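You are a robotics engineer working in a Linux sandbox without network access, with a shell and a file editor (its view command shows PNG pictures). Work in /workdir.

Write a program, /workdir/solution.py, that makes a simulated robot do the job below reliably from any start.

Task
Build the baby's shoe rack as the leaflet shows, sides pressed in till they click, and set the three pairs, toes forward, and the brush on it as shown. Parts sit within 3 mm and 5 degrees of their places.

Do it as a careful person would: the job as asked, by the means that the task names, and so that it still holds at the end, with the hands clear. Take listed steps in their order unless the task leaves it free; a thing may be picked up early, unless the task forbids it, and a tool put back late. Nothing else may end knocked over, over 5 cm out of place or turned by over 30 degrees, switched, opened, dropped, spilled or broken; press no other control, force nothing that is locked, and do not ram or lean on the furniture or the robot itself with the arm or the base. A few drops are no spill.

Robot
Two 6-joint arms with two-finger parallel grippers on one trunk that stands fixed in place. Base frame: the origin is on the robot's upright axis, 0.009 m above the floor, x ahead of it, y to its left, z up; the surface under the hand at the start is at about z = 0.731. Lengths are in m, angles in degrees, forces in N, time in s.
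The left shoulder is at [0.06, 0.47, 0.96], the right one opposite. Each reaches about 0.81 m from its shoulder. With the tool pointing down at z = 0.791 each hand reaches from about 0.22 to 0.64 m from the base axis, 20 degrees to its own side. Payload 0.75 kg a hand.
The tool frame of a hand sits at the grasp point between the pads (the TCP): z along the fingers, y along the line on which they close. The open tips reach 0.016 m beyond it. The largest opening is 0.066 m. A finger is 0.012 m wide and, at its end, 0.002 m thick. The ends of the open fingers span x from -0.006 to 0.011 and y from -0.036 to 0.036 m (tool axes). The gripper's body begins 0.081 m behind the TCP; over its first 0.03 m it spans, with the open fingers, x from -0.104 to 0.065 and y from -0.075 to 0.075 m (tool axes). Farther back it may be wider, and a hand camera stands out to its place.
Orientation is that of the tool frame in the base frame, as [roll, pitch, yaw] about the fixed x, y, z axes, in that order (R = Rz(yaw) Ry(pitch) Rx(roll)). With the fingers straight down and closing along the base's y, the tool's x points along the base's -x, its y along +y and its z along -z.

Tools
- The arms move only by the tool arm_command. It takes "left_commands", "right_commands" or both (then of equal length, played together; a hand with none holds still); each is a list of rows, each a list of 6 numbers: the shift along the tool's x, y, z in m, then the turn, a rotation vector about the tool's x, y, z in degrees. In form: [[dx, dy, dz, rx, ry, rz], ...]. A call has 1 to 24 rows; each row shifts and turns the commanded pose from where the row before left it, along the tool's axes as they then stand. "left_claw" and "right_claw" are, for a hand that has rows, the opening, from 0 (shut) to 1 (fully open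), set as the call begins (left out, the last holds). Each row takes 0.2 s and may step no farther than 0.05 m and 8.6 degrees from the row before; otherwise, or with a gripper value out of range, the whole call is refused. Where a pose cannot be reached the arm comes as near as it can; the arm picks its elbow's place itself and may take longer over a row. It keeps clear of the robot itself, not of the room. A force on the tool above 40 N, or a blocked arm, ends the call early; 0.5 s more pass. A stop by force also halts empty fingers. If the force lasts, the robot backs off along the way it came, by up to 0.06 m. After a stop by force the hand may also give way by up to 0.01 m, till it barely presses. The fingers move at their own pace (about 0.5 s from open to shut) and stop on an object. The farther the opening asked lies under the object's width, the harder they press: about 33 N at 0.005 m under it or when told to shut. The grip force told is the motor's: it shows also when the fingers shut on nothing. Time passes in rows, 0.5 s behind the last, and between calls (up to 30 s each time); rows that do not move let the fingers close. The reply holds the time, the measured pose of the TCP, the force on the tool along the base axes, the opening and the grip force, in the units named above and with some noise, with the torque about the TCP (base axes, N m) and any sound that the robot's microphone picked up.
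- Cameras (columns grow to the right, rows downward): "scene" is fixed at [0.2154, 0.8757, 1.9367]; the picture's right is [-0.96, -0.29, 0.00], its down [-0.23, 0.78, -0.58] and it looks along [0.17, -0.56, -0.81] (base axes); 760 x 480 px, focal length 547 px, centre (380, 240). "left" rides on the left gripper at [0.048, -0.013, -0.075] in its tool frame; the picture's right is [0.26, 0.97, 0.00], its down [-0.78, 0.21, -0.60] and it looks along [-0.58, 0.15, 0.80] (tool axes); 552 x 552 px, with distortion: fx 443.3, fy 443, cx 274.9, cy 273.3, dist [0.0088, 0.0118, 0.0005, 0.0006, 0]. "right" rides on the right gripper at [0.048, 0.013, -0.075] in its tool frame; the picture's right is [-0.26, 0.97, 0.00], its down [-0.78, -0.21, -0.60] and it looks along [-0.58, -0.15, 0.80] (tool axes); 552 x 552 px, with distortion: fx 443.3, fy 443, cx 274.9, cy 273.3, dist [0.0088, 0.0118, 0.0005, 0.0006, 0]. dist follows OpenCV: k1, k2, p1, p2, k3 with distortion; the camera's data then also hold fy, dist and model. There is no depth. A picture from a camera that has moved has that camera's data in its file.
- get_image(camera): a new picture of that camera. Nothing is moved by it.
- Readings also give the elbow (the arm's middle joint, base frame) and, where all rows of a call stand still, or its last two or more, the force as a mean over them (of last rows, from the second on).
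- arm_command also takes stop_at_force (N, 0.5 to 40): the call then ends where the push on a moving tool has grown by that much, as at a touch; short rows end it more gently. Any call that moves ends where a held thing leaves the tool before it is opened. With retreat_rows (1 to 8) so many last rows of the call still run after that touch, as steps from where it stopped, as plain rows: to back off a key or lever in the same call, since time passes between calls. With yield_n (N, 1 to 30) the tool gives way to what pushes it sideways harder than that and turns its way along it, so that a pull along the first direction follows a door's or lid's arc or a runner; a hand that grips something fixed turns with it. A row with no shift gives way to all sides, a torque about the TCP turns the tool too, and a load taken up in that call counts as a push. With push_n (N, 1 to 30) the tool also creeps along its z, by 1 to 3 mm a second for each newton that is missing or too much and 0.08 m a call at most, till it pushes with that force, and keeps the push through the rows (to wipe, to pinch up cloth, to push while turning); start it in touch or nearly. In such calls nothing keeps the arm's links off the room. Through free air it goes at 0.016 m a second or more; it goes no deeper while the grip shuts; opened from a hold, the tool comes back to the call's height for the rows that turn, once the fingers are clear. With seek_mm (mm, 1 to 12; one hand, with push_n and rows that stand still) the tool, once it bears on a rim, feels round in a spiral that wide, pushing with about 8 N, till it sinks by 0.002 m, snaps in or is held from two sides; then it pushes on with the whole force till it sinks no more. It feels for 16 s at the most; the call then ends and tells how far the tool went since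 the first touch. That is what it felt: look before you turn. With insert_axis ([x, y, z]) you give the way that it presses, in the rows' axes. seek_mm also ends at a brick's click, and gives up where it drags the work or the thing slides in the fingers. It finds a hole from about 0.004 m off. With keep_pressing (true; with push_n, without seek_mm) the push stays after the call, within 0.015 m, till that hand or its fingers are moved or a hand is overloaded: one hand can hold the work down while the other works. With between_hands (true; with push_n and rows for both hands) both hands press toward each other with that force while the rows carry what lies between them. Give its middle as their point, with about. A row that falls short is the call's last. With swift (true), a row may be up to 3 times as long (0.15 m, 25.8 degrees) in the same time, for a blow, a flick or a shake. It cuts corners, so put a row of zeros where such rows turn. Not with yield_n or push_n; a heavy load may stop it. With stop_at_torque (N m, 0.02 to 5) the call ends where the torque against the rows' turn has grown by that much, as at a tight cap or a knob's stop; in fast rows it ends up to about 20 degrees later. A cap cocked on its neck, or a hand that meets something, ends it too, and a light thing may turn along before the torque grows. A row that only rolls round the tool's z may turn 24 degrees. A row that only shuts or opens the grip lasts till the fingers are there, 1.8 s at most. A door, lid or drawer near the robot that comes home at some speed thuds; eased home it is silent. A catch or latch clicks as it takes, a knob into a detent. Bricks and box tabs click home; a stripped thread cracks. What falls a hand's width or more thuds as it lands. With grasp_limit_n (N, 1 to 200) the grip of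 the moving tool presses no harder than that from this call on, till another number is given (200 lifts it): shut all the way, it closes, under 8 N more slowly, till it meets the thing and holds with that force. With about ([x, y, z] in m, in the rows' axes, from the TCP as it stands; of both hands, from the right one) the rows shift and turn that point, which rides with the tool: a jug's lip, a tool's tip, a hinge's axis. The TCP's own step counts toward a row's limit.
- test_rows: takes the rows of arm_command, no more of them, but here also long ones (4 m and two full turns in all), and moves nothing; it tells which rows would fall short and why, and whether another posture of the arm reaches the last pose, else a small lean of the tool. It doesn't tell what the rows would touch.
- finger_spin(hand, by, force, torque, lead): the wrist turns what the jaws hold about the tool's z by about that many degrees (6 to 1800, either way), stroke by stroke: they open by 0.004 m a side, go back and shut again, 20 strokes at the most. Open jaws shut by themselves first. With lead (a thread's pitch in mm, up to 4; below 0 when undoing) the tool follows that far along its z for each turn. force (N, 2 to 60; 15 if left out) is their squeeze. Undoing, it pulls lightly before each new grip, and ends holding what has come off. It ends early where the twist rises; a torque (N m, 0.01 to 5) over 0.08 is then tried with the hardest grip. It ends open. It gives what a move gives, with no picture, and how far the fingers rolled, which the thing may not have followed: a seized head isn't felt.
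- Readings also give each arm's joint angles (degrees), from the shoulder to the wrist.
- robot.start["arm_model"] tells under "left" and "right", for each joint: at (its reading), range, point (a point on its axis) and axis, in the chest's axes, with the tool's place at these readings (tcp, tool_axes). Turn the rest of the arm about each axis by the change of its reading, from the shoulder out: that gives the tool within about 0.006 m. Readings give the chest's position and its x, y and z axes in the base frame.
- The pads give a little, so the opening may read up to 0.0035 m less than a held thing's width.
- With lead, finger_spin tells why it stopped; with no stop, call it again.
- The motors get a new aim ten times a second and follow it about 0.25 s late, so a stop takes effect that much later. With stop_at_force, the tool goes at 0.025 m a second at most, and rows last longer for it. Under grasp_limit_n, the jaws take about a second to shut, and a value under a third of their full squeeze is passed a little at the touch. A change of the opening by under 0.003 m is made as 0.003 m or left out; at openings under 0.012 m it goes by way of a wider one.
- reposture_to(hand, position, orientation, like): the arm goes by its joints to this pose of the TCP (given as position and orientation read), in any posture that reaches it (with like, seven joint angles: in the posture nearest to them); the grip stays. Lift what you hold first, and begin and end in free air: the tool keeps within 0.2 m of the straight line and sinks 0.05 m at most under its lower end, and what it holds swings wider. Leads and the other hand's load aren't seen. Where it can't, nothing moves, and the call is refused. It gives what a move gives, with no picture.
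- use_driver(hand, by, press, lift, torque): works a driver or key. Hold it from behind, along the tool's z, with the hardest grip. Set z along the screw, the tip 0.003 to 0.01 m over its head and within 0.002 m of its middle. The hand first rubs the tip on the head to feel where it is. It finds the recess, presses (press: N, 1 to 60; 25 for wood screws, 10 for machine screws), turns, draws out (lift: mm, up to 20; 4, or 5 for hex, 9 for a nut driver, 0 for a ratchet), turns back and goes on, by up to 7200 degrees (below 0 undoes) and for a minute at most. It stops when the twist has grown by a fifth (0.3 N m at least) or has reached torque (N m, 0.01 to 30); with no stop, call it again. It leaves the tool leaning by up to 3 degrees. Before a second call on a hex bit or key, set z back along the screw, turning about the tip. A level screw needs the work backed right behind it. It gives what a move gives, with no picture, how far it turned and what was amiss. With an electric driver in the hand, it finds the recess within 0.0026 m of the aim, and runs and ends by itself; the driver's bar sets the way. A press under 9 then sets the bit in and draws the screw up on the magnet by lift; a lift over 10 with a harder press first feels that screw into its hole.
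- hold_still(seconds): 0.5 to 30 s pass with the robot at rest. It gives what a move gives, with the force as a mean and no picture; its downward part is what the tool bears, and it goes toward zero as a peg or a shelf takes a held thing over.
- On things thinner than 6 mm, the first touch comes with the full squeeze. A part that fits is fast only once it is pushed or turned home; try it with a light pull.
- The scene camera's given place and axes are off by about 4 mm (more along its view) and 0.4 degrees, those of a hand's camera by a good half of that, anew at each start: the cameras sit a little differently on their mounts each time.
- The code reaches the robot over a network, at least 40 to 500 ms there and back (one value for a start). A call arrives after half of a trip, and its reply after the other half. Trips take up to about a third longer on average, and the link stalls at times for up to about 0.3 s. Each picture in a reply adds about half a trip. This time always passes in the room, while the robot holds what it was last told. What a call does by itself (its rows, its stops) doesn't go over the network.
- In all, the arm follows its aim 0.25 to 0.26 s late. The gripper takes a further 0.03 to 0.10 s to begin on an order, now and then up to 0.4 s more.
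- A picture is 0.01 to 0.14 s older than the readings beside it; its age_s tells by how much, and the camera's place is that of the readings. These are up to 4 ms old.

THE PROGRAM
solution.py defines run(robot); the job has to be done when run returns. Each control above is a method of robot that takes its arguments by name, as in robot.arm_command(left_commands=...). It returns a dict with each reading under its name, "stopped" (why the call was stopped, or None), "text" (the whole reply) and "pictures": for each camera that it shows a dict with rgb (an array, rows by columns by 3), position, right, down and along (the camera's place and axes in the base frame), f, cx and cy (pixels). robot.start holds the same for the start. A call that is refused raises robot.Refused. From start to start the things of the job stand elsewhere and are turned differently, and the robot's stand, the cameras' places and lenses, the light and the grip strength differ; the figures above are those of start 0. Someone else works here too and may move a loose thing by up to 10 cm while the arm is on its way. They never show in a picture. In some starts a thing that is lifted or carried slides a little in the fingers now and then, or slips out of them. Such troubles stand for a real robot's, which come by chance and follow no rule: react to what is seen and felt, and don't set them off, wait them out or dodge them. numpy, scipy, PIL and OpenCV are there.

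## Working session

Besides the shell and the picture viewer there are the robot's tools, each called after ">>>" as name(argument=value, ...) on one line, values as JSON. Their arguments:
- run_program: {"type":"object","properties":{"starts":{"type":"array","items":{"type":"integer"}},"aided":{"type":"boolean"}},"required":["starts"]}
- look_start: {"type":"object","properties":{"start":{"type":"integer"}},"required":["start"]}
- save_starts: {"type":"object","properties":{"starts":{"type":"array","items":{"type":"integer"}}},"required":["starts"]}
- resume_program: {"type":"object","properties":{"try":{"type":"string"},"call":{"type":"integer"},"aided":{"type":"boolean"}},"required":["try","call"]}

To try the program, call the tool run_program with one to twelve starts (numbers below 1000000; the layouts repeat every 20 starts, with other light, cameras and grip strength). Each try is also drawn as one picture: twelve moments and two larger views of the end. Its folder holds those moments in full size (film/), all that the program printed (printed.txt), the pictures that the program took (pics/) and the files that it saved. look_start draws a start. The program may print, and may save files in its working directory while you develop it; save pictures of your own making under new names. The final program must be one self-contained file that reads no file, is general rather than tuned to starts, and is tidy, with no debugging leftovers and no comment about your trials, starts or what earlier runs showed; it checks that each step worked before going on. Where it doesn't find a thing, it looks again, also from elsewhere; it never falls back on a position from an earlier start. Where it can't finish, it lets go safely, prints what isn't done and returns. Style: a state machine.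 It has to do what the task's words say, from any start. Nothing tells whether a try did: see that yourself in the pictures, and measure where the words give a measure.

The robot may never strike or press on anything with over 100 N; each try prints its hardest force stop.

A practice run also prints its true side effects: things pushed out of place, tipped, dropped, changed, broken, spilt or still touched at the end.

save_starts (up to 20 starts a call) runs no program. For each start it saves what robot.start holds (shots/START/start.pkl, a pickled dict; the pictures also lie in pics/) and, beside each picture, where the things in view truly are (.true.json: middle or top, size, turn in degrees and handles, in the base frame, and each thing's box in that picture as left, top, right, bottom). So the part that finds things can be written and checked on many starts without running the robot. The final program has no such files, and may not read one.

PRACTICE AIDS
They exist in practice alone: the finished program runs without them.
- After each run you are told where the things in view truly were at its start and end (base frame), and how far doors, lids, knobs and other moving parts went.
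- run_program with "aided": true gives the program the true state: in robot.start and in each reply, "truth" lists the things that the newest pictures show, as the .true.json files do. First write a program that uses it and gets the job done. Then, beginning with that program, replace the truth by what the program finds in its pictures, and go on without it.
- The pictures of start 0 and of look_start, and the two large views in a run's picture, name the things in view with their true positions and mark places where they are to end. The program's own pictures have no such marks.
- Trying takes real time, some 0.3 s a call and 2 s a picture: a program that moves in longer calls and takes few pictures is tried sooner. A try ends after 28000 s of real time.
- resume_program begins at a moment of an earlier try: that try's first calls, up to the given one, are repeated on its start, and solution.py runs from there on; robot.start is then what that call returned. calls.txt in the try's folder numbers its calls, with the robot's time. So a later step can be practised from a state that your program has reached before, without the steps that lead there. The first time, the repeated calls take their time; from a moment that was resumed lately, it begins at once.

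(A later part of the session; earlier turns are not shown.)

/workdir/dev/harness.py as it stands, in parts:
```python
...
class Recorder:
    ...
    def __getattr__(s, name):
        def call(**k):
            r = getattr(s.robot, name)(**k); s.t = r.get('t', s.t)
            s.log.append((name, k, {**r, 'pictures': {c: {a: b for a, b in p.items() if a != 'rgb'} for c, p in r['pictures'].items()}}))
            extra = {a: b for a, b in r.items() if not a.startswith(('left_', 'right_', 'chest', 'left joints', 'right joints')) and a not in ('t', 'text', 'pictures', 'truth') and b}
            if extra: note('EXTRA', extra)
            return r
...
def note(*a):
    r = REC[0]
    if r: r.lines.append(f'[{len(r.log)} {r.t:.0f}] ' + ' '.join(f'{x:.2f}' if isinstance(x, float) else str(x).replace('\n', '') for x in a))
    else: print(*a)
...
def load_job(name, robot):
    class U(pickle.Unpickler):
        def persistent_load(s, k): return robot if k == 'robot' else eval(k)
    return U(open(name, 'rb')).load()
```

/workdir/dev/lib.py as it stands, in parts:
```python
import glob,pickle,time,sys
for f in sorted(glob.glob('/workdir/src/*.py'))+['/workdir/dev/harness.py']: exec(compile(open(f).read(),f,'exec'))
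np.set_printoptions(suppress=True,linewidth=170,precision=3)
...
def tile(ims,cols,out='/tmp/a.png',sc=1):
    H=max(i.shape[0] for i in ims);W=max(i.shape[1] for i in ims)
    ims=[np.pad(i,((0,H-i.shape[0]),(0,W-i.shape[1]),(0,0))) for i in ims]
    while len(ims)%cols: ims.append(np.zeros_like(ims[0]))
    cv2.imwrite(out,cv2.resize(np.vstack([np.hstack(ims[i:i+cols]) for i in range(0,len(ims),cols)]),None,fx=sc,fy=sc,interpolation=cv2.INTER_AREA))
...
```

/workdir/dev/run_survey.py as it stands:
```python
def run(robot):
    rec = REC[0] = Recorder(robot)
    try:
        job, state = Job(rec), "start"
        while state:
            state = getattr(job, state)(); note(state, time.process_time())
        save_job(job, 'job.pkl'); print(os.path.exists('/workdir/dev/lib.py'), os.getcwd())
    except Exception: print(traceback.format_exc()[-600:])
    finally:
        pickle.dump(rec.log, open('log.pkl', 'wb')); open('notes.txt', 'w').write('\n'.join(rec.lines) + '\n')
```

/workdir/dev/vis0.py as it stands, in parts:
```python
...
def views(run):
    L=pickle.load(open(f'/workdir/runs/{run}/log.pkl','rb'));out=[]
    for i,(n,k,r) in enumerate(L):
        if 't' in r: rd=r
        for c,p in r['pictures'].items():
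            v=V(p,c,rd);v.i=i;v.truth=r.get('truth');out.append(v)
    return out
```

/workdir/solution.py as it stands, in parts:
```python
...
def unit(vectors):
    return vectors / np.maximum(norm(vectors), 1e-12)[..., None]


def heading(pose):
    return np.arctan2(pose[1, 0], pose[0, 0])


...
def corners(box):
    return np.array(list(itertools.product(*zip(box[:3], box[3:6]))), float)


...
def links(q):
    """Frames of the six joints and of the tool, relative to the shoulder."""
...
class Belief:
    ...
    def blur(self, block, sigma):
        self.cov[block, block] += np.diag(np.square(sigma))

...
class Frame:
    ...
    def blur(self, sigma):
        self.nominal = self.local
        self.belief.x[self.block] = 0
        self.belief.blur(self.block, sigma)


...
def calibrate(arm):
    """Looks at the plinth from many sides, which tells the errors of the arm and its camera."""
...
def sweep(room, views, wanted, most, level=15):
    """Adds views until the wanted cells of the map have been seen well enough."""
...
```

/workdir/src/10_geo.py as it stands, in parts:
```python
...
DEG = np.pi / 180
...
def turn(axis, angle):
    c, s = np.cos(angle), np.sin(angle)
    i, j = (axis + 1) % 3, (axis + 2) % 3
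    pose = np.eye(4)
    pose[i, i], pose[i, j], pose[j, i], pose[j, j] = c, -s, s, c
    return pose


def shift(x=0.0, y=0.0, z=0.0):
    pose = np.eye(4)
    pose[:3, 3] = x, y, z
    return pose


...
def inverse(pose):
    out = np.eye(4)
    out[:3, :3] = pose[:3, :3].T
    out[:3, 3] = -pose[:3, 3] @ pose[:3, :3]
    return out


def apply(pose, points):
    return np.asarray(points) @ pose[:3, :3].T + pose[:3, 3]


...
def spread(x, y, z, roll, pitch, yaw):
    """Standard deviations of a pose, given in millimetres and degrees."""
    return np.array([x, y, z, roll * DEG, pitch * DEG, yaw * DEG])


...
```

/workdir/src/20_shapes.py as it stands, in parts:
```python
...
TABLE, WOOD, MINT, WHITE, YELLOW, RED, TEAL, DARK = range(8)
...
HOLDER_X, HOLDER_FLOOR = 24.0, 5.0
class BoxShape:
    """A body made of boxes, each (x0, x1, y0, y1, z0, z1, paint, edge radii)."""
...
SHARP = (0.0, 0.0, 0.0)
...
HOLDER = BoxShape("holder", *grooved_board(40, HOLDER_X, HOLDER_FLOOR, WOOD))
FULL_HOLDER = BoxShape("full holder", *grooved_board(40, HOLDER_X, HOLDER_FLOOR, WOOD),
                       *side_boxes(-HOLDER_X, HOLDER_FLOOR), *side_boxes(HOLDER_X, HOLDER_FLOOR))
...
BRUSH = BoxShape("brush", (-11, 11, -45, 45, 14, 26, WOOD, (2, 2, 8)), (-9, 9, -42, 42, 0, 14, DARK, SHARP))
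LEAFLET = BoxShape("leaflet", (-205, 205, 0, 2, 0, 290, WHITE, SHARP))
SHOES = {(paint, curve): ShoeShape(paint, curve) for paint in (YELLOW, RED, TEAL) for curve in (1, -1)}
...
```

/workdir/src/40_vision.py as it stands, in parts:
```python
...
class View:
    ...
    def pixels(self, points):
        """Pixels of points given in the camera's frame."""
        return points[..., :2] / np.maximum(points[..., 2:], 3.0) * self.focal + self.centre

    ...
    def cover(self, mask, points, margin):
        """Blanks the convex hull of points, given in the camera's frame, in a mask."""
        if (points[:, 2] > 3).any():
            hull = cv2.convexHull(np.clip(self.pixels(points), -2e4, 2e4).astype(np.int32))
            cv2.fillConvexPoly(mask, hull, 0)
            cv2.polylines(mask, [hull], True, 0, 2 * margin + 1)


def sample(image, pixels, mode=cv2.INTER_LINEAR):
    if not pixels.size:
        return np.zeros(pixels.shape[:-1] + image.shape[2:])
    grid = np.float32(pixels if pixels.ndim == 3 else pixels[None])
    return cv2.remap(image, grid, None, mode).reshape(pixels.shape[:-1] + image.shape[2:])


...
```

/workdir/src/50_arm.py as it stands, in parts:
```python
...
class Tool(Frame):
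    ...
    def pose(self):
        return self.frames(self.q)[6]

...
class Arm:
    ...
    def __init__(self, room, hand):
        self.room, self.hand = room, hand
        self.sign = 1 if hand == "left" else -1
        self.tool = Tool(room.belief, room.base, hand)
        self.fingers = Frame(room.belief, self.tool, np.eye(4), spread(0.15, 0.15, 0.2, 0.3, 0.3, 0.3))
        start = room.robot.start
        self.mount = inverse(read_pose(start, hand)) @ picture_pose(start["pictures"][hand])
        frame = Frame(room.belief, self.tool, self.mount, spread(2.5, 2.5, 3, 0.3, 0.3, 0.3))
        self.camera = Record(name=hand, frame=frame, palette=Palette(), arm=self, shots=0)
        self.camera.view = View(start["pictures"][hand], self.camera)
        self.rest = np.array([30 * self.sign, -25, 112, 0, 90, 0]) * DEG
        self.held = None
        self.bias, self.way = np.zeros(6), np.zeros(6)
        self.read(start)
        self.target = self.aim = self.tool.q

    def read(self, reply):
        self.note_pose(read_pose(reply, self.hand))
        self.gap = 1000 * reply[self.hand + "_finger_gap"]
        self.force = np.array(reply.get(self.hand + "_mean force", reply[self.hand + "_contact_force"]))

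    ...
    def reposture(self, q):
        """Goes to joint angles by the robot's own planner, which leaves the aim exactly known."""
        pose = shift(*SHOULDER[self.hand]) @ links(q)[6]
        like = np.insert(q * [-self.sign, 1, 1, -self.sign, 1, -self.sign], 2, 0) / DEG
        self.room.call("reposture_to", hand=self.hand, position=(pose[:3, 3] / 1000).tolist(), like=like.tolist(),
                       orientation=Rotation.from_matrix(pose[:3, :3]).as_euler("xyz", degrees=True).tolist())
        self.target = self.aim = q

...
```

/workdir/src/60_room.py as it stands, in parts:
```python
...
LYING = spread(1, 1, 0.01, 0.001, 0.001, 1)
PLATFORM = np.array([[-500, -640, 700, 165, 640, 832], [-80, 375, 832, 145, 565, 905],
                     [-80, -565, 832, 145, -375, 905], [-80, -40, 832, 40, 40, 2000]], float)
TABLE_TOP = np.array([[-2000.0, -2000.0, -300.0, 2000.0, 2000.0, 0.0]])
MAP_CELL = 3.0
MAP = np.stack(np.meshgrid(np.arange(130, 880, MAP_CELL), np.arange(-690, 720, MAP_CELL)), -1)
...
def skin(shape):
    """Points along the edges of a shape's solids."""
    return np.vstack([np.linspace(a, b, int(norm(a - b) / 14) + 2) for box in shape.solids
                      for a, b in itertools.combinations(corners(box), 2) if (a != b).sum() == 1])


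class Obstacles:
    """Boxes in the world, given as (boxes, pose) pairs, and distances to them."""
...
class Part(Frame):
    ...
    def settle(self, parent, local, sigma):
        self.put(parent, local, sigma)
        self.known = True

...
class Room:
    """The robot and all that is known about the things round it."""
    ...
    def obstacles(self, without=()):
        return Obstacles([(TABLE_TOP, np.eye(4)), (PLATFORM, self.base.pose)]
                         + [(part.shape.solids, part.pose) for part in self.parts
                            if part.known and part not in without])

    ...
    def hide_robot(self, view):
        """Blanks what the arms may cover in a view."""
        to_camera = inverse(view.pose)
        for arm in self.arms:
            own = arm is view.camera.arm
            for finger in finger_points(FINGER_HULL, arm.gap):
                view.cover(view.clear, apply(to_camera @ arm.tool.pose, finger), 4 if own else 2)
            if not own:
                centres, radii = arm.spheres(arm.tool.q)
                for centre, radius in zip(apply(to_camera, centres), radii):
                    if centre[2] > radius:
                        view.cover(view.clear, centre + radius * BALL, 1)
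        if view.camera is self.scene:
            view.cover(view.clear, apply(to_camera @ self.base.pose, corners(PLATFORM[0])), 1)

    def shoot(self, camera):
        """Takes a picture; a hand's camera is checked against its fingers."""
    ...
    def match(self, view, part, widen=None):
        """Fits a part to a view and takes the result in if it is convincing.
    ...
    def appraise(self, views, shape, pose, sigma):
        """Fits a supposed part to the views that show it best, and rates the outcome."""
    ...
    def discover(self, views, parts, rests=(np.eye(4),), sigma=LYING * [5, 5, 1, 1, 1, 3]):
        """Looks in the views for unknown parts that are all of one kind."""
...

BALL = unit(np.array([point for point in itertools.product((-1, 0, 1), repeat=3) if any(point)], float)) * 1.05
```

View /tmp/a.png

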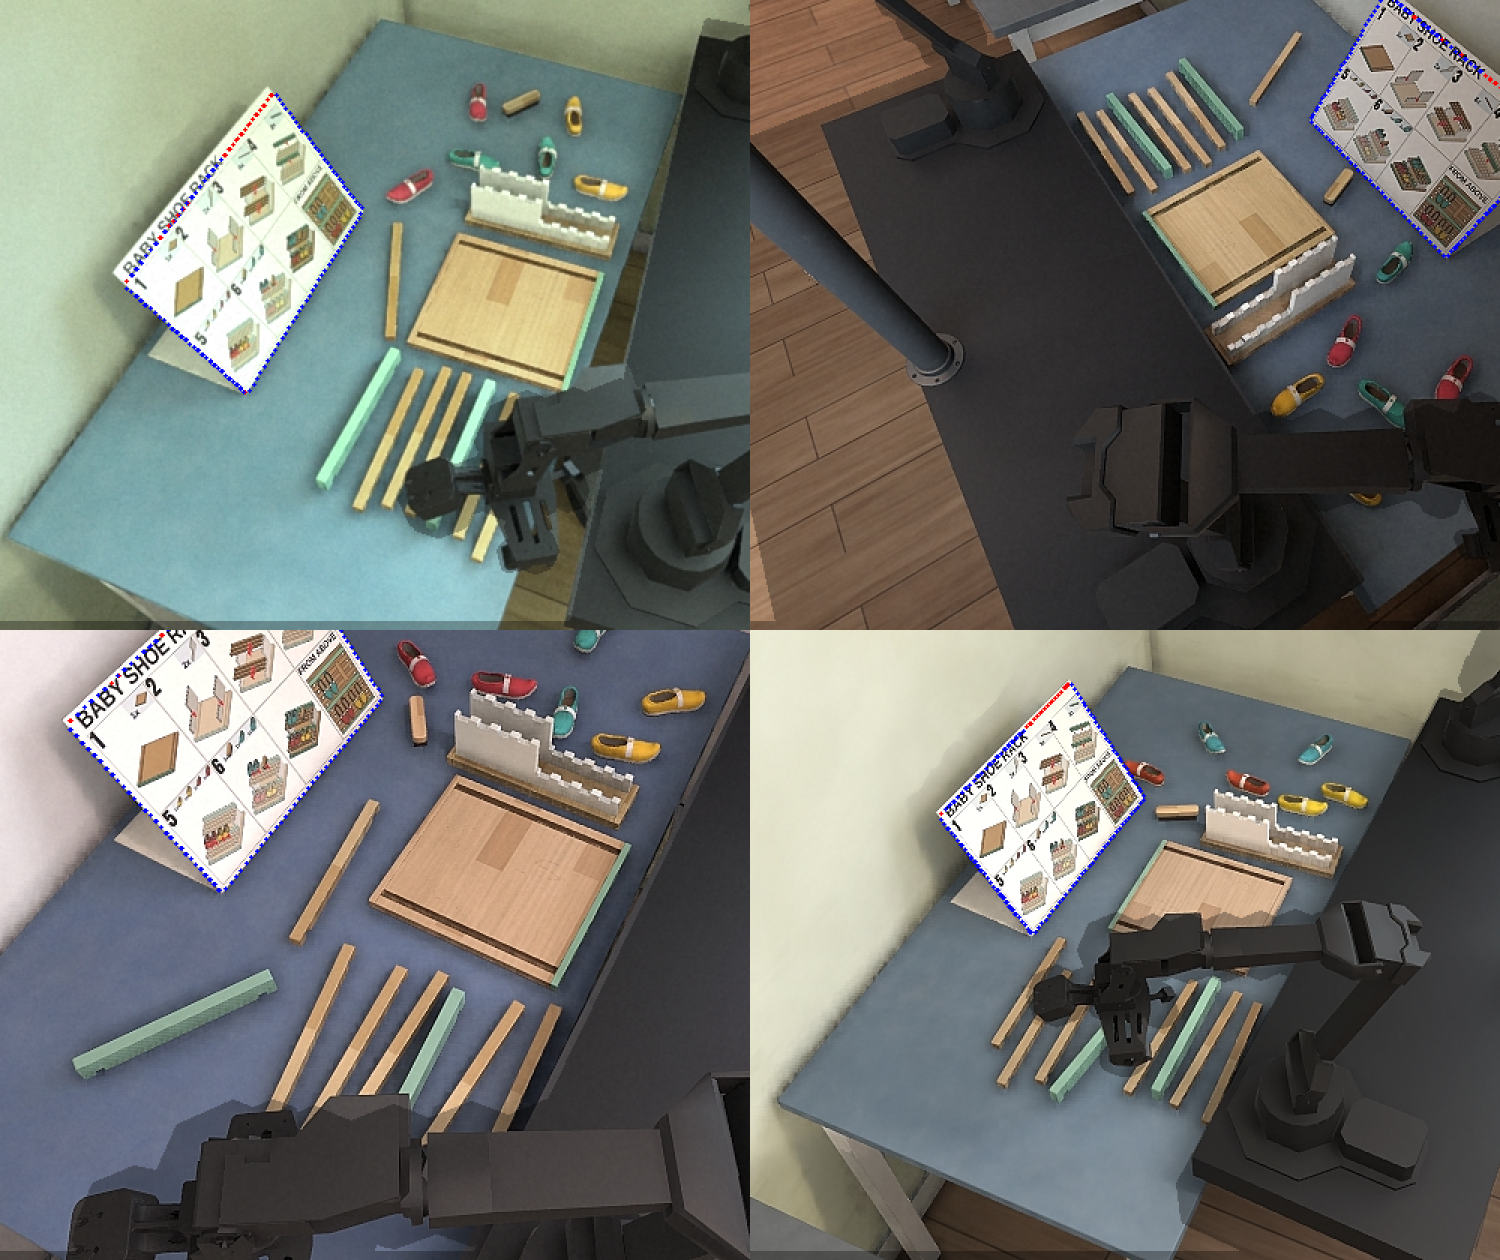

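```bash
cd /workdir/dev && cat > a2.py <<'EOF'
from lib import *
ims=[]
for run in sys.argv[1:]:
    n=int(run.split('start')[1]);J=load_job(f'/workdir/runs/{run}/job.pkl',None);R=J.room;v=J.views[0]
    v.pose=R.scene.frame.pose
    for p in R.parts:
        if p.known: f=R.match(v,p)
    for W,H in((420,305),(420,315),(430,315),(420,325)):
        L=BoxShape("leaflet", (-W/2, W/2, 0, 2, 0, H, WHITE, SHARP))
        f=max((R.appraise([v],L,R.base.pose@shift(x,y,-R.base.pose[2,3])@turn(2,-90*DEG)@turn(0,-25*DEG),spread(30,30,15,5,2,5)) for y in(-80,0,80,160,240) for x in (640,700,760)),key=lambda f:f.quality)
        print(n,W,H,'leaf %.2f %.2f'%(f.share,f.quality),f.pose[:3,3].round(),Rotation.from_matrix(f.pose[:3,:3]).as_euler('xyz',degrees=True).round(1))
    k=0
    for v in J.views[1:]:
        P=apply(inverse(v.pose)@R.base.pose,np.linspace([165,-640,832],[165,640,832],130));px=v.pixels(P);ok=(sample(v.clear,px,cv2.INTER_NEAREST)>0)&(P[:,2]>20)
        if ok.sum()>22 and k<3:
            im=np.uint8(255*(v.rgb[:,:,::-1]/255)**.6).copy();k+=1
            for p in px[ok]: cv2.circle(im,tuple(np.int32(p).tolist()),2,(0,0,255),-1)
            ims.append(im)
tile(ims,4,sc=.65)
EOF
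python3 a2.py 009_start0 009_start7 009_start12 009_start14
```

```text
0 420 305 leaf 1.00 0.64 [738. 191.  -3.] [-29.1  -0.7 -96.2]
0 420 315 leaf 1.00 0.60 [747. 181. -23.] [-27.2  -2.  -97. ]
0 430 315 leaf 1.00 0.63 [753. 173. -36.] [-28.4  -0.9 -96.4]
0 420 325 leaf 0.97 0.55 [754. 174. -39.] [-25.   -2.9 -97.5]
7 420 305 leaf 0.99 0.72 [658. -33.  -2.] [-29.1   0.7 -86.9]
7 420 315 leaf 0.99 0.66 [671. -26. -21.] [-26.3   2.1 -85.8]
7 430 315 leaf 0.99 0.71 [678. -19. -32.] [-28.4   1.1 -86.6]
7 420 325 leaf 0.90 0.60 [680. -21. -36.] [-23.2   2.8 -85.1]
12 420 305 leaf 1.00 0.59 [700.  -0.  -6.] [-29.1  -0.8 -91.6]
12 420 315 leaf 0.89 0.52 [718. -17. -36.] [-25.6  -3.2 -93.1]
12 430 315 leaf 1.00 0.58 [718. -18. -36.] [-28.5  -1.2 -91.9]
12 420 325 leaf 0.82 0.52 [713. -12. -27.] [-26.9  -2.5 -92.6]
14 420 305 leaf 1.00 0.62 [672.  27.  -8.] [-29.3  -0.8 -91.5]
14 420 315 leaf 1.00 0.59 [690.   6. -39.] [-27.7  -2.3 -92.5]
14 430 315 leaf 1.00 0.60 [694.  -0. -47.] [-28.6  -1.  -91.6]
14 420 325 leaf 0.94 0.55 [704.  -8. -62.] [-25.9  -3.5 -93.1]
```

View /tmp/a.png

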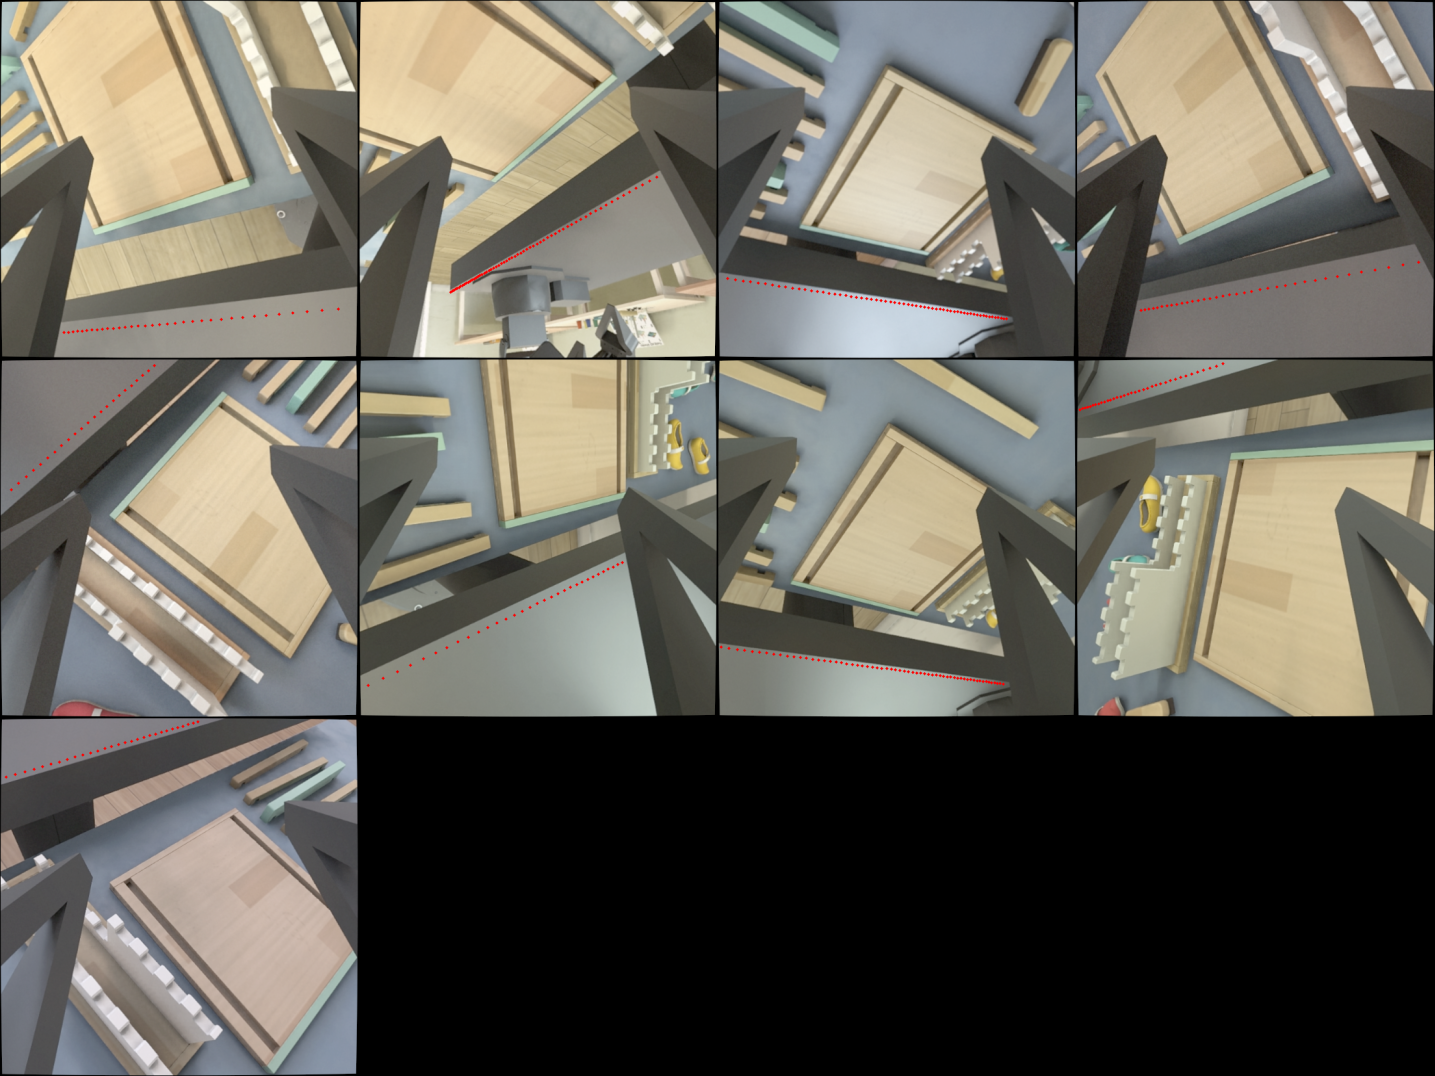

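```bash
cd /workdir && python3 - <<'EOF'
import re
def sub(f,a,b):
    s=open(f).read();assert s.count(a)==1,(f,a,s.count(a));open(f,'w').write(s.replace(a,b))
sub('src/20_shapes.py','(-205, 205, 0, 2, 0, 290, WHITE, SHARP)','(-210, 210, 0, 2, 0, 305, WHITE, SHARP)')
sub('src/50_arm.py','np.array([30 * self.sign, -25, 112, 0, 90, 0]) * DEG','np.array([0, -70, 150, 0, 55, 0]) * DEG')
sub('src/60_room.py','''PLATFORM = np.array([[-500, -640, 700, 165, 640, 832], [-80, 375, 832, 145, 565, 905],
                     [-80, -565, 832, 145, -375, 905], [-80, -40, 832, 40, 40, 2000]], float)
TABLE_TOP = np.array([[-2000.0, -2000.0, -300.0, 2000.0, 2000.0, 0.0]])
''','''# The robot's platform, arm bases and mast, and the bounds that the arms keep to, in the base frame.
FIXTURES = np.array([[-500, -640, 770, 171, 640, 832], [-80, 375, 832, 145, 565, 905],
                     [-80, -565, 832, 145, -375, 905], [-80, -40, 832, 40, 40, 2000],
                     [-900, -999, 0, 999, -665, 2000], [-900, 720, 0, 999, 999, 2000],
                     [890, -999, 0, 999, 999, 2000]], float)
TABLE_TOP = np.array([[-2000.0, -2000.0, -300.0, 2000.0, 2000.0, 0.0]])
''')
sub('src/60_room.py','''        return Obstacles([(TABLE_TOP, np.eye(4)), (PLATFORM, self.base.pose)]
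''','''        """All that is in the arms' way; things not found yet may stand anywhere on the table."""
        unknown = 105 if not self.holder.known else 0 if all(part.known for part in self.parts[3:]) else 35
        return Obstacles([(TABLE_TOP, shift(z=unknown)), (FIXTURES, self.base.pose)]
''')
sub('src/60_room.py','''        if view.camera is self.scene:
            view.cover(view.clear, apply(to_camera @ self.base.pose, corners(PLATFORM[0])), 1)
''','''        view.cover(view.clear, apply(to_camera @ self.base.pose, PLATFORM_SKIN), 1)
''')
sub('src/60_room.py','BALL = unit(','PLATFORM_SKIN = skin(Record(solids=FIXTURES[:1]))\nBALL = unit(')
sub('src/40_vision.py','''        if (points[:, 2] > 3).any():
            hull''','''        points = points[points[:, 2] > 10]
        if len(points):
            hull''')
sub('src/60_room.py','''

PLATFORM_SKIN =''','''
    def discover_leaflet(self, view):
        """Finds the leaflet's stand, which faces the robot from the back of the table."""
        finds = [self.appraise([view], LEAFLET, shift(x, y) @ turn(2, -90 * DEG) @ turn(0, -30 * DEG),
                               spread(30, 30, 6, 1, 0.5, 5))
                 for x in range(620, 820, 60) for y in range(-200, 300, 70)]
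        find = max(finds, key=lambda find: find.quality * find.good)
        if find.good:
            self.leaflet.settle(None, find.pose, find.sigma)


PLATFORM_SKIN =''')
EOF
cat > dev/ed.py <<'EOF'
def sub(f,a,b):
    f=[g for g in __import__('glob').glob('/workdir/src/*.py') if f in g][0] if '/' not in f else '/workdir/'+f
    s=open(f).read();assert s.count(a)==1,(f,a,s.count(a));open(f,'w').write(s.replace(a,b))
EOF
cat > src/90_job.py <<'EOF'


# --------------------------------------------------------------------- job

class Job:
    def __init__(self, robot):
        self.room = Room(robot)

    def start(self):
        room = self.room
        for arm in room.arms:
            arm.reposture(arm.rest)
        self.overview = room.shoot(room.scene)
        room.discover([self.overview], [room.plinth], sigma=LYING * [8, 8, 1, 1, 1, 3])
        pose = room.plinth.pose
        note("plinth", room.plinth.known, pose[:3, 3], heading(pose) / DEG)
        room.plinth.settle(None, shift(*pose[:2, 3]) @ turn(2, heading(pose)), np.zeros(6))
        room.discover_leaflet(self.overview)
        note("leaflet", room.leaflet.known, room.leaflet.pose[:3, 3])
        room.base.blur(spread(15, 15, 0, 0, 0, 2))
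        self.views = [view for arm in room.arms for view in calibrate(arm)[2:]]
        room.match(self.overview, room.plinth)
        return "survey"

    def survey(self):
        room = self.room
        wanted = (MAP[..., 0] > 195) & (MAP[..., 0] < 760) & (np.abs(MAP[..., 1] - 20) < 560)
        sweep(room, self.views, wanted, 14)
        self.views.insert(0, self.overview)
        room.holder.shape = FULL_HOLDER
        room.discover(self.views, [room.holder])
        room.holder.shape = HOLDER
        if room.holder.known:
            for side, x in zip(room.parts[3:5], (-HOLDER_X, HOLDER_X)):
                side.settle(room.holder, shift(x, 0, HOLDER_FLOOR), spread(0.4, 0.6, 0.5, 0.05, 1, 0.1))
        for _, group in itertools.groupby(room.parts[5:], lambda part: (part.shape.name, part.shape.paint)):
            room.discover(self.views, list(group))
        note("missing", [i for i, p in enumerate(room.parts) if not p.known])
        return "end"

    def end(self):
        return None


def run(robot):
    job, state = Job(robot), "start"
    while state:
        state = getattr(job, state)()
EOF
sed -i "s/; print(os.path.exists('\/workdir\/dev\/lib.py'), os.getcwd())//" dev/run_survey.py
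sed -i "s/'left joints', 'right joints'))/'left joints', 'right joints'))/" dev/harness.py
cat src/*.py dev/harness.py dev/run_survey.py > solution.py; cd dev; python3 -c "
from lib import *
print(links(np.array([0,-70,150,0,55,0])*DEG)[:,:3,3]+[60,0,960])"
```

```text
[[  60.       0.     960.   ]
 [  60.       0.     960.   ]
 [-201.54     0.    1118.565]
 [  93.902    0.    1170.659]
 [  93.902    0.    1170.659]
 [  93.902    0.    1170.659]
 [ 235.111    0.    1029.45 ]]
```

>>> run_program(starts=[1,3,8,9,12,13,14,18])

```text
start 1: the program ran to its end; ended at 43 s after 31 calls; force stops 0; side effects: none; picture: runs/010_start1/film.png
truly, at the start (base frame, m): rack plinth middle [0.428, 0.081, 0.751], turned -74.0 degrees; rack slat middle [0.234, 0.356, 0.751], turned -79.0 degrees; rack slat middle [0.283, 0.356, 0.751], turned -82.0 degrees; rack slat middle [0.375, 0.381, 0.751], turned -81.0 degrees; heel rail middle [0.331, 0.366, 0.759], turned -74.0 degrees; rack slat middle [0.414, 0.376, 0.751], turned -78.0 degrees; rack slat middle [0.455, 0.372, 0.751], turned -82.0 degrees; rack slat middle [0.601, 0.41, 0.751], turned 99.0 degrees; heel rail middle [0.507, 0.379, 0.759], turned -75.0 degrees; pram shoe middle [0.676, -0.115, 0.757], turned 172.0 degrees; pram shoe middle [0.465, -0.376, 0.757], turned 108.0 degrees; pram shoe middle [0.387, -0.215, 0.757], turned 93.0 degrees; pram shoe middle [0.451, -0.284, 0.757], turned 90.0 degrees; pram shoe middle [0.582, -0.221, 0.757], turned -138.0 degrees; pram shoe middle [0.635, -0.368, 0.757], turned -96.0 degrees; small shoe brush middle [0.633, 0.155, 0.756], turned 97.0 degrees
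truly, at the end (base frame, m): rack plinth middle [0.428, 0.081, 0.751], turned -74.0 degrees; rack slat middle [0.234, 0.356, 0.751], turned -79.0 degrees; rack slat middle [0.283, 0.356, 0.751], turned -82.0 degrees; rack slat middle [0.375, 0.381, 0.751], turned -81.0 degrees; heel rail middle [0.331, 0.366, 0.759], turned -74.0 degrees; rack slat middle [0.414, 0.376, 0.751], turned -78.0 degrees; rack slat middle [0.455, 0.372, 0.751], turned -82.0 degrees; rack slat middle [0.601, 0.41, 0.751], turned 99.0 degrees; heel rail middle [0.507, 0.379, 0.759], turned -75.0 degrees; pram shoe middle [0.676, -0.115, 0.757], turned 172.0 degrees; pram shoe middle [0.465, -0.376, 0.757], turned 108.0 degrees; pram shoe middle [0.387, -0.215, 0.757], turned 93.0 degrees; pram shoe middle [0.451, -0.284, 0.757], turned 90.0 degrees; pram shoe middle [0.582, -0.221, 0.757], turned -138.0 degrees; pram shoe middle [0.635, -0.368, 0.757], turned -96.0 degrees; small shoe brush middle [0.633, 0.155, 0.756], turned 97.0 degrees
Traceback (most recent call last):
  File "solution.py", line 1362, in run
    state = getattr(job, state)(); note(state, time.process_time())
  File "solution.py", line 1275, in start
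    self.views = [view for arm in room.arms for view in calibrate(arm)[2:]]
                                                        ~~~~~~~~~^^^^^
  File "solution.py", line 1219, in calibrate
    raise Trouble(f"the {arm.hand} camera doesn't find the plinth")
<run_path>.Trouble: the left camera doesn't find the plinth

start 3: the program ran to its end; ended at 35 s after 31 calls; force stops 0; side effects: none; picture: runs/010_start3/film.png
truly, at the start (base frame, m): rack plinth middle [0.393, 0.005, 0.755], turned -100.0 degrees; rack slat middle [0.341, 0.329, 0.755], turned -101.0 degrees; rack slat middle [0.388, 0.313, 0.755], turned -102.0 degrees; rack slat middle [0.485, 0.334, 0.755], turned -101.0 degrees; heel rail middle [0.416, 0.281, 0.763], turned -101.0 degrees; rack slat middle [0.511, 0.27, 0.755], turned -104.0 degrees; rack slat middle [0.63, 0.271, 0.755], turned -110.0 degrees; rack slat middle [0.682, 0.087, 0.755], turned -96.0 degrees; heel rail middle [0.56, 0.265, 0.763], turned -106.0 degrees; pram shoe middle [0.563, -0.351, 0.761], turned 61.0 degrees; pram shoe middle [0.598, -0.211, 0.761], turned 161.0 degrees; pram shoe middle [0.259, -0.269, 0.761], turned 71.0 degrees; pram shoe middle [0.23, -0.368, 0.761], turned -16.0 degrees; pram shoe middle [0.372, -0.353, 0.761], turned -143.0 degrees; pram shoe middle [0.362, -0.459, 0.761], turned 98.0 degrees; small shoe brush middle [0.67, -0.424, 0.76], turned 31.0 degrees
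truly, at the end (base frame, m): rack plinth middle [0.393, 0.005, 0.755], turned -100.0 degrees; rack slat middle [0.341, 0.329, 0.755], turned -101.0 degrees; rack slat middle [0.388, 0.313, 0.755], turned -102.0 degrees; rack slat middle [0.485, 0.334, 0.755], turned -101.0 degrees; heel rail middle [0.416, 0.281, 0.763], turned -101.0 degrees; rack slat middle [0.511, 0.27, 0.755], turned -104.0 degrees; rack slat middle [0.63, 0.271, 0.755], turned -110.0 degrees; rack slat middle [0.682, 0.087, 0.755], turned -96.0 degrees; heel rail middle [0.56, 0.265, 0.763], turned -106.0 degrees; pram shoe middle [0.563, -0.351, 0.761], turned 61.0 degrees; pram shoe middle [0.598, -0.211, 0.761], turned 161.0 degrees; pram shoe middle [0.259, -0.269, 0.761], turned 71.0 degrees; pram shoe middle [0.23, -0.368, 0.761], turned -16.0 degrees; pram shoe middle [0.372, -0.353, 0.761], turned -143.0 degrees; pram shoe middle [0.362, -0.459, 0.761], turned 98.0 degrees; small shoe brush middle [0.67, -0.424, 0.76], turned 31.0 degrees
Traceback (most recent call last):
  File "solution.py", line 1362, in run
    state = getattr(job, state)(); note(state, time.process_time())
  File "solution.py", line 1275, in start
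    self.views = [view for arm in room.arms for view in calibrate(arm)[2:]]
                                                        ~~~~~~~~~^^^^^
  File "solution.py", line 1219, in calibrate
    raise Trouble(f"the {arm.hand} camera doesn't find the plinth")
<run_path>.Trouble: the left camera doesn't find the plinth

start 8: the program ran to its end; ended at 49 s after 31 calls; force stops 0; side effects: none; picture: runs/010_start8/film.png
truly, at the start (base frame, m): rack plinth middle [0.401, -0.001, 0.754], turned -88.0 degrees; rack slat middle [0.276, 0.327, 0.754], turned -84.0 degrees; rack slat middle [0.329, 0.285, 0.754], turned -91.0 degrees; rack slat middle [0.667, 0.206, 0.754], turned -91.0 degrees; heel rail middle [0.371, 0.284, 0.762], turned -91.0 degrees; rack slat middle [0.422, 0.317, 0.754], turned -95.0 degrees; rack slat middle [0.478, 0.272, 0.754], turned -95.0 degrees; rack slat middle [0.613, 0.221, 0.754], turned -88.0 degrees; heel rail middle [0.539, 0.281, 0.762], turned -91.0 degrees; pram shoe middle [0.627, 0.018, 0.759], turned 85.0 degrees; pram shoe middle [0.49, -0.36, 0.759], turned 84.0 degrees; pram shoe middle [0.464, -0.517, 0.759], turned -24.0 degrees; pram shoe middle [0.345, -0.515, 0.759], turned 105.0 degrees; pram shoe middle [0.744, -0.306, 0.759], turned -33.0 degrees; pram shoe middle [0.608, -0.196, 0.759], turned -35.0 degrees; small shoe brush middle [0.359, -0.283, 0.759], turned 84.0 degrees
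truly, at the end (base frame, m): rack plinth middle [0.401, -0.001, 0.754], turned -88.0 degrees; rack slat middle [0.276, 0.327, 0.754], turned -84.0 degrees; rack slat middle [0.329, 0.285, 0.754], turned -91.0 degrees; rack slat middle [0.667, 0.206, 0.754], turned -91.0 degrees; heel rail middle [0.371, 0.284, 0.762], turned -91.0 degrees; rack slat middle [0.422, 0.317, 0.754], turned -95.0 degrees; rack slat middle [0.478, 0.272, 0.754], turned -95.0 degrees; rack slat middle [0.613, 0.221, 0.754], turned -88.0 degrees; heel rail middle [0.539, 0.281, 0.762], turned -91.0 degrees; pram shoe middle [0.627, 0.018, 0.759], turned 85.0 degrees; pram shoe middle [0.49, -0.36, 0.759], turned 84.0 degrees; pram shoe middle [0.464, -0.517, 0.759], turned -24.0 degrees; pram shoe middle [0.345, -0.515, 0.759], turned 105.0 degrees; pram shoe middle [0.744, -0.306, 0.759], turned -33.0 degrees; pram shoe middle [0.608, -0.196, 0.759], turned -35.0 degrees; small shoe brush middle [0.359, -0.283, 0.759], turned 84.0 degrees
Traceback (most recent call last):
  File "solution.py", line 1362, in run
    state = getattr(job, state)(); note(state, time.process_time())
  File "solution.py", line 1275, in start
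    self.views = [view for arm in room.arms for view in calibrate(arm)[2:]]
                                                        ~~~~~~~~~^^^^^
  File "solution.py", line 1219, in calibrate
    raise Trouble(f"the {arm.hand} camera doesn't find the plinth")
<run_path>.Trouble: the left camera doesn't find the plinth

start 9: the program ran to its end; ended at 47 s after 31 calls; force stops 0; side effects: none; picture: runs/010_start9/film.png
truly, at the start (base frame, m): rack plinth middle [0.444, 0.054, 0.756], turned -105.0 degrees; rack slat middle [0.356, 0.367, 0.756], turned -103.0 degrees; rack slat middle [0.412, 0.36, 0.756], turned -96.0 degrees; rack slat middle [0.497, 0.361, 0.756], turned -96.0 degrees; heel rail middle [0.45, 0.354, 0.764], turned -98.0 degrees; rack slat middle [0.563, 0.344, 0.756], turned -103.0 degrees; rack slat middle [0.734, 0.32, 0.756], turned 71.0 degrees; rack slat middle [0.661, 0.345, 0.756], turned -99.0 degrees; heel rail middle [0.623, 0.366, 0.764], turned -99.0 degrees; pram shoe middle [0.585, -0.26, 0.762], turned -81.0 degrees; pram shoe middle [0.608, -0.436, 0.762], turned 8.0 degrees; pram shoe middle [0.48, -0.416, 0.762], turned 54.0 degrees; pram shoe middle [0.318, -0.333, 0.762], turned 159.0 degrees; pram shoe middle [0.41, -0.221, 0.762], turned 73.0 degrees; pram shoe middle [0.429, -0.303, 0.762], turned 78.0 degrees; small shoe brush middle [0.672, -0.055, 0.761], turned -22.0 degrees
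truly, at the end (base frame, m): rack plinth middle [0.444, 0.054, 0.756], turned -105.0 degrees; rack slat middle [0.356, 0.367, 0.756], turned -103.0 degrees; rack slat middle [0.412, 0.36, 0.756], turned -96.0 degrees; rack slat middle [0.497, 0.361, 0.756], turned -96.0 degrees; heel rail middle [0.45, 0.354, 0.764], turned -98.0 degrees; rack slat middle [0.563, 0.344, 0.756], turned -103.0 degrees; rack slat middle [0.734, 0.32, 0.756], turned 71.0 degrees; rack slat middle [0.661, 0.345, 0.756], turned -99.0 degrees; heel rail middle [0.623, 0.366, 0.764], turned -99.0 degrees; pram shoe middle [0.585, -0.26, 0.762], turned -81.0 degrees; pram shoe middle [0.608, -0.436, 0.762], turned 8.0 degrees; pram shoe middle [0.48, -0.416, 0.762], turned 54.0 degrees; pram shoe middle [0.318, -0.333, 0.762], turned 159.0 degrees; pram shoe middle [0.41, -0.221, 0.762], turned 73.0 degrees; pram shoe middle [0.429, -0.303, 0.762], turned 78.0 degrees; small shoe brush middle [0.672, -0.055, 0.761], turned -22.0 degrees
Traceback (most recent call last):
  File "solution.py", line 1362, in run
    state = getattr(job, state)(); note(state, time.process_time())
  File "solution.py", line 1275, in start
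    self.views = [view for arm in room.arms for view in calibrate(arm)[2:]]
                                                        ~~~~~~~~~^^^^^
  File "solution.py", line 1219, in calibrate
    raise Trouble(f"the {arm.hand} camera doesn't find the plinth")
<run_path>.Trouble: the left camera doesn't find the plinth

start 12: the program ran to its end; ended at 53 s after 31 calls; force stops 0; side effects: none; picture: runs/010_start12/film.png
truly, at the start (base frame, m): rack plinth middle [0.367, 0.017, 0.746], turned -90.0 degrees; rack slat middle [0.212, 0.291, 0.746], turned -87.0 degrees; rack slat middle [0.27, 0.308, 0.746], turned -95.0 degrees; rack slat middle [0.368, 0.315, 0.746], turned -91.0 degrees; heel rail middle [0.326, 0.333, 0.754], turned -87.0 degrees; rack slat middle [0.412, 0.332, 0.746], turned -88.0 degrees; rack slat middle [0.474, 0.333, 0.746], turned -81.0 degrees; rack slat middle [0.576, 0.113, 0.746], turned 96.0 degrees; heel rail middle [0.623, 0.403, 0.754], turned 56.0 degrees; pram shoe middle [0.527, -0.311, 0.751], turned 106.0 degrees; pram shoe middle [0.673, -0.286, 0.751], turned 61.0 degrees; pram shoe middle [0.303, -0.275, 0.751], turned 106.0 degrees; pram shoe middle [0.273, -0.4, 0.751], turned 135.0 degrees; pram shoe middle [0.451, -0.492, 0.751], turned -9.0 degrees; pram shoe middle [0.416, -0.296, 0.751], turned 14.0 degrees; small shoe brush middle [0.61, -0.178, 0.751], turned -147.0 degrees
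truly, at the end (base frame, m): rack plinth middle [0.367, 0.017, 0.746], turned -90.0 degrees; rack slat middle [0.212, 0.291, 0.746], turned -87.0 degrees; rack slat middle [0.27, 0.308, 0.746], turned -95.0 degrees; rack slat middle [0.368, 0.315, 0.746], turned -91.0 degrees; heel rail middle [0.326, 0.333, 0.754], turned -87.0 degrees; rack slat middle [0.412, 0.332, 0.746], turned -88.0 degrees; rack slat middle [0.474, 0.333, 0.746], turned -81.0 degrees; rack slat middle [0.576, 0.113, 0.746], turned 96.0 degrees; heel rail middle [0.623, 0.403, 0.754], turned 56.0 degrees; pram shoe middle [0.527, -0.311, 0.751], turned 106.0 degrees; pram shoe middle [0.673, -0.286, 0.751], turned 61.0 degrees; pram shoe middle [0.303, -0.275, 0.751], turned 106.0 degrees; pram shoe middle [0.273, -0.4, 0.751], turned 135.0 degrees; pram shoe middle [0.451, -0.492, 0.751], turned -9.0 degrees; pram shoe middle [0.416, -0.296, 0.751], turned 14.0 degrees; small shoe brush middle [0.61, -0.178, 0.751], turned -147.0 degrees
Traceback (most recent call last):
  File "solution.py", line 1362, in run
    state = getattr(job, state)(); note(state, time.process_time())
  File "solution.py", line 1275, in start
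    self.views = [view for arm in room.arms for view in calibrate(arm)[2:]]
                                                        ~~~~~~~~~^^^^^
  File "solution.py", line 1219, in calibrate
    raise Trouble(f"the {arm.hand} camera doesn't find the plinth")
<run_path>.Trouble: the left camera doesn't find the plinth

start 13: the program ran to its end; ended at 47 s after 31 calls; force stops 0; side effects: none; picture: runs/010_start13/film.png
truly, at the start (base frame, m): rack plinth middle [0.428, 0.001, 0.745], turned -85.0 degrees; rack slat middle [0.279, 0.291, 0.745], turned -83.0 degrees; rack slat middle [0.312, 0.28, 0.745], turned -83.0 degrees; rack slat middle [0.401, 0.284, 0.745], turned -83.0 degrees; heel rail middle [0.347, 0.292, 0.753], turned -86.0 degrees; rack slat middle [0.456, 0.303, 0.745], turned -77.0 degrees; rack slat middle [0.63, 0.239, 0.745], turned 101.0 degrees; rack slat middle [0.555, 0.31, 0.745], turned -81.0 degrees; heel rail middle [0.507, 0.301, 0.753], turned -85.0 degrees; pram shoe middle [0.656, -0.327, 0.751], turned 21.0 degrees; pram shoe middle [0.669, -0.13, 0.751], turned 99.0 degrees; pram shoe middle [0.508, -0.463, 0.751], turned 74.0 degrees; pram shoe middle [0.371, -0.416, 0.751], turned 162.0 degrees; pram shoe middle [0.519, -0.289, 0.751], turned 82.0 degrees; pram shoe middle [0.479, -0.38, 0.751], turned 88.0 degrees; small shoe brush middle [0.711, -0.217, 0.75], turned -167.0 degrees
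truly, at the end (base frame, m): rack plinth middle [0.428, 0.001, 0.745], turned -85.0 degrees; rack slat middle [0.279, 0.291, 0.745], turned -83.0 degrees; rack slat middle [0.312, 0.28, 0.745], turned -83.0 degrees; rack slat middle [0.401, 0.284, 0.745], turned -83.0 degrees; heel rail middle [0.347, 0.292, 0.753], turned -86.0 degrees; rack slat middle [0.456, 0.303, 0.745], turned -77.0 degrees; rack slat middle [0.63, 0.239, 0.745], turned 101.0 degrees; rack slat middle [0.555, 0.31, 0.745], turned -81.0 degrees; heel rail middle [0.507, 0.301, 0.753], turned -85.0 degrees; pram shoe middle [0.656, -0.327, 0.751], turned 21.0 degrees; pram shoe middle [0.669, -0.13, 0.751], turned 99.0 degrees; pram shoe middle [0.508, -0.463, 0.751], turned 74.0 degrees; pram shoe middle [0.371, -0.416, 0.751], turned 162.0 degrees; pram shoe middle [0.519, -0.289, 0.751], turned 82.0 degrees; pram shoe middle [0.479, -0.38, 0.751], turned 88.0 degrees; small shoe brush middle [0.711, -0.217, 0.75], turned -167.0 degrees
Traceback (most recent call last):
  File "solution.py", line 1362, in run
    state = getattr(job, state)(); note(state, time.process_time())
  File "solution.py", line 1275, in start
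    self.views = [view for arm in room.arms for view in calibrate(arm)[2:]]
                                                        ~~~~~~~~~^^^^^
  File "solution.py", line 1219, in calibrate
    raise Trouble(f"the {arm.hand} camera doesn't find the plinth")
<run_path>.Trouble: the left camera doesn't find the plinth

start 14: the program ran to its end; ended at 48 s after 31 calls; force stops 0; side effects: none; picture: runs/010_start14/film.png
truly, at the start (base frame, m): rack plinth middle [0.42, 0.086, 0.74], turned 93.0 degrees; rack slat middle [0.216, 0.377, 0.74], turned -86.0 degrees; rack slat middle [0.267, 0.371, 0.74], turned -90.0 degrees; rack slat middle [0.349, 0.383, 0.74], turned -90.0 degrees; heel rail middle [0.307, 0.369, 0.748], turned -88.0 degrees; rack slat middle [0.558, 0.46, 0.74], turned -85.0 degrees; rack slat middle [0.609, 0.4, 0.74], turned -86.0 degrees; rack slat middle [0.503, 0.428, 0.74], turned -86.0 degrees; heel rail middle [0.439, 0.445, 0.748], turned -96.0 degrees; pram shoe middle [0.7, -0.195, 0.746], turned -103.0 degrees; pram shoe middle [0.483, -0.26, 0.746], turned -92.0 degrees; pram shoe middle [0.349, -0.247, 0.746], turned 99.0 degrees; pram shoe middle [0.279, -0.311, 0.746], turned 94.0 degrees; pram shoe middle [0.619, -0.358, 0.746], turned 47.0 degrees; pram shoe middle [0.39, -0.42, 0.746], turned -14.0 degrees; small shoe brush middle [0.578, -0.114, 0.745], turned -62.0 degrees
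truly, at the end (base frame, m): rack plinth middle [0.42, 0.086, 0.74], turned 93.0 degrees; rack slat middle [0.216, 0.377, 0.74], turned -86.0 degrees; rack slat middle [0.267, 0.371, 0.74], turned -90.0 degrees; rack slat middle [0.349, 0.383, 0.74], turned -90.0 degrees; heel rail middle [0.307, 0.369, 0.748], turned -88.0 degrees; rack slat middle [0.558, 0.46, 0.74], turned -85.0 degrees; rack slat middle [0.609, 0.4, 0.74], turned -86.0 degrees; rack slat middle [0.503, 0.428, 0.74], turned -86.0 degrees; heel rail middle [0.439, 0.445, 0.748], turned -96.0 degrees; pram shoe middle [0.7, -0.195, 0.746], turned -103.0 degrees; pram shoe middle [0.483, -0.26, 0.746], turned -92.0 degrees; pram shoe middle [0.349, -0.247, 0.746], turned 99.0 degrees; pram shoe middle [0.279, -0.311, 0.746], turned 94.0 degrees; pram shoe middle [0.619, -0.358, 0.746], turned 47.0 degrees; pram shoe middle [0.39, -0.42, 0.746], turned -14.0 degrees; small shoe brush middle [0.578, -0.114, 0.745], turned -62.0 degrees
Traceback (most recent call last):
  File "solution.py", line 1362, in run
    state = getattr(job, state)(); note(state, time.process_time())
  File "solution.py", line 1275, in start
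    self.views = [view for arm in room.arms for view in calibrate(arm)[2:]]
                                                        ~~~~~~~~~^^^^^
  File "solution.py", line 1219, in calibrate
    raise Trouble(f"the {arm.hand} camera doesn't find the plinth")
<run_path>.Trouble: the left camera doesn't find the plinth

start 18: the program ran to its end; ended at 38 s after 31 calls; force stops 0; side effects: none; picture: runs/010_start18/film.png
truly, at the start (base frame, m): rack plinth middle [0.464, 0.043, 0.756], turned -82.0 degrees; rack slat middle [0.267, 0.291, 0.756], turned -74.0 degrees; rack slat middle [0.309, 0.303, 0.756], turned -77.0 degrees; rack slat middle [0.385, 0.365, 0.756], turned 105.0 degrees; heel rail middle [0.349, 0.312, 0.764], turned -76.0 degrees; rack slat middle [0.431, 0.332, 0.756], turned -77.0 degrees; rack slat middle [0.472, 0.341, 0.756], turned -78.0 degrees; rack slat middle [0.582, 0.365, 0.756], turned -73.0 degrees; heel rail middle [0.518, 0.357, 0.764], turned -74.0 degrees; pram shoe middle [0.767, -0.289, 0.762], turned 26.0 degrees; pram shoe middle [0.446, -0.31, 0.762], turned 110.0 degrees; pram shoe middle [0.66, -0.309, 0.762], turned -41.0 degrees; pram shoe middle [0.575, -0.246, 0.762], turned 104.0 degrees; pram shoe middle [0.513, -0.379, 0.762], turned -49.0 degrees; small shoe brush middle [0.66, 0.064, 0.761], turned -179.0 degrees; stepped side middle [0.52, -0.122, 0.801], turned -76.0 degrees
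truly, at the end (base frame, m): rack plinth middle [0.464, 0.043, 0.756], turned -82.0 degrees; rack slat middle [0.267, 0.291, 0.756], turned -74.0 degrees; rack slat middle [0.309, 0.303, 0.756], turned -77.0 degrees; rack slat middle [0.385, 0.365, 0.756], turned 105.0 degrees; heel rail middle [0.349, 0.312, 0.764], turned -76.0 degrees; rack slat middle [0.431, 0.332, 0.756], turned -77.0 degrees; rack slat middle [0.472, 0.341, 0.756], turned -78.0 degrees; rack slat middle [0.582, 0.365, 0.756], turned -73.0 degrees; heel rail middle [0.518, 0.357, 0.764], turned -74.0 degrees; pram shoe middle [0.712, -0.19, 0.762], turned 98.0 degrees; pram shoe middle [0.767, -0.289, 0.762], turned 26.0 degrees; pram shoe middle [0.446, -0.31, 0.762], turned 110.0 degrees; pram shoe middle [0.66, -0.309, 0.762], turned -41.0 degrees; pram shoe middle [0.575, -0.246, 0.762], turned 104.0 degrees; pram shoe middle [0.513, -0.379, 0.762], turned -49.0 degrees; small shoe brush middle [0.66, 0.064, 0.761], turned -179.0 degrees
Traceback (most recent call last):
  File "solution.py", line 1362, in run
    state = getattr(job, state)(); note(state, time.process_time())
  File "solution.py", line 1275, in start
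    self.views = [view for arm in room.arms for view in calibrate(arm)[2:]]
                                                        ~~~~~~~~~^^^^^
  File "solution.py", line 1219, in calibrate
    raise Trouble(f"the {arm.hand} camera doesn't find the plinth")
<run_path>.Trouble: the left camera doesn't find the plinth
```

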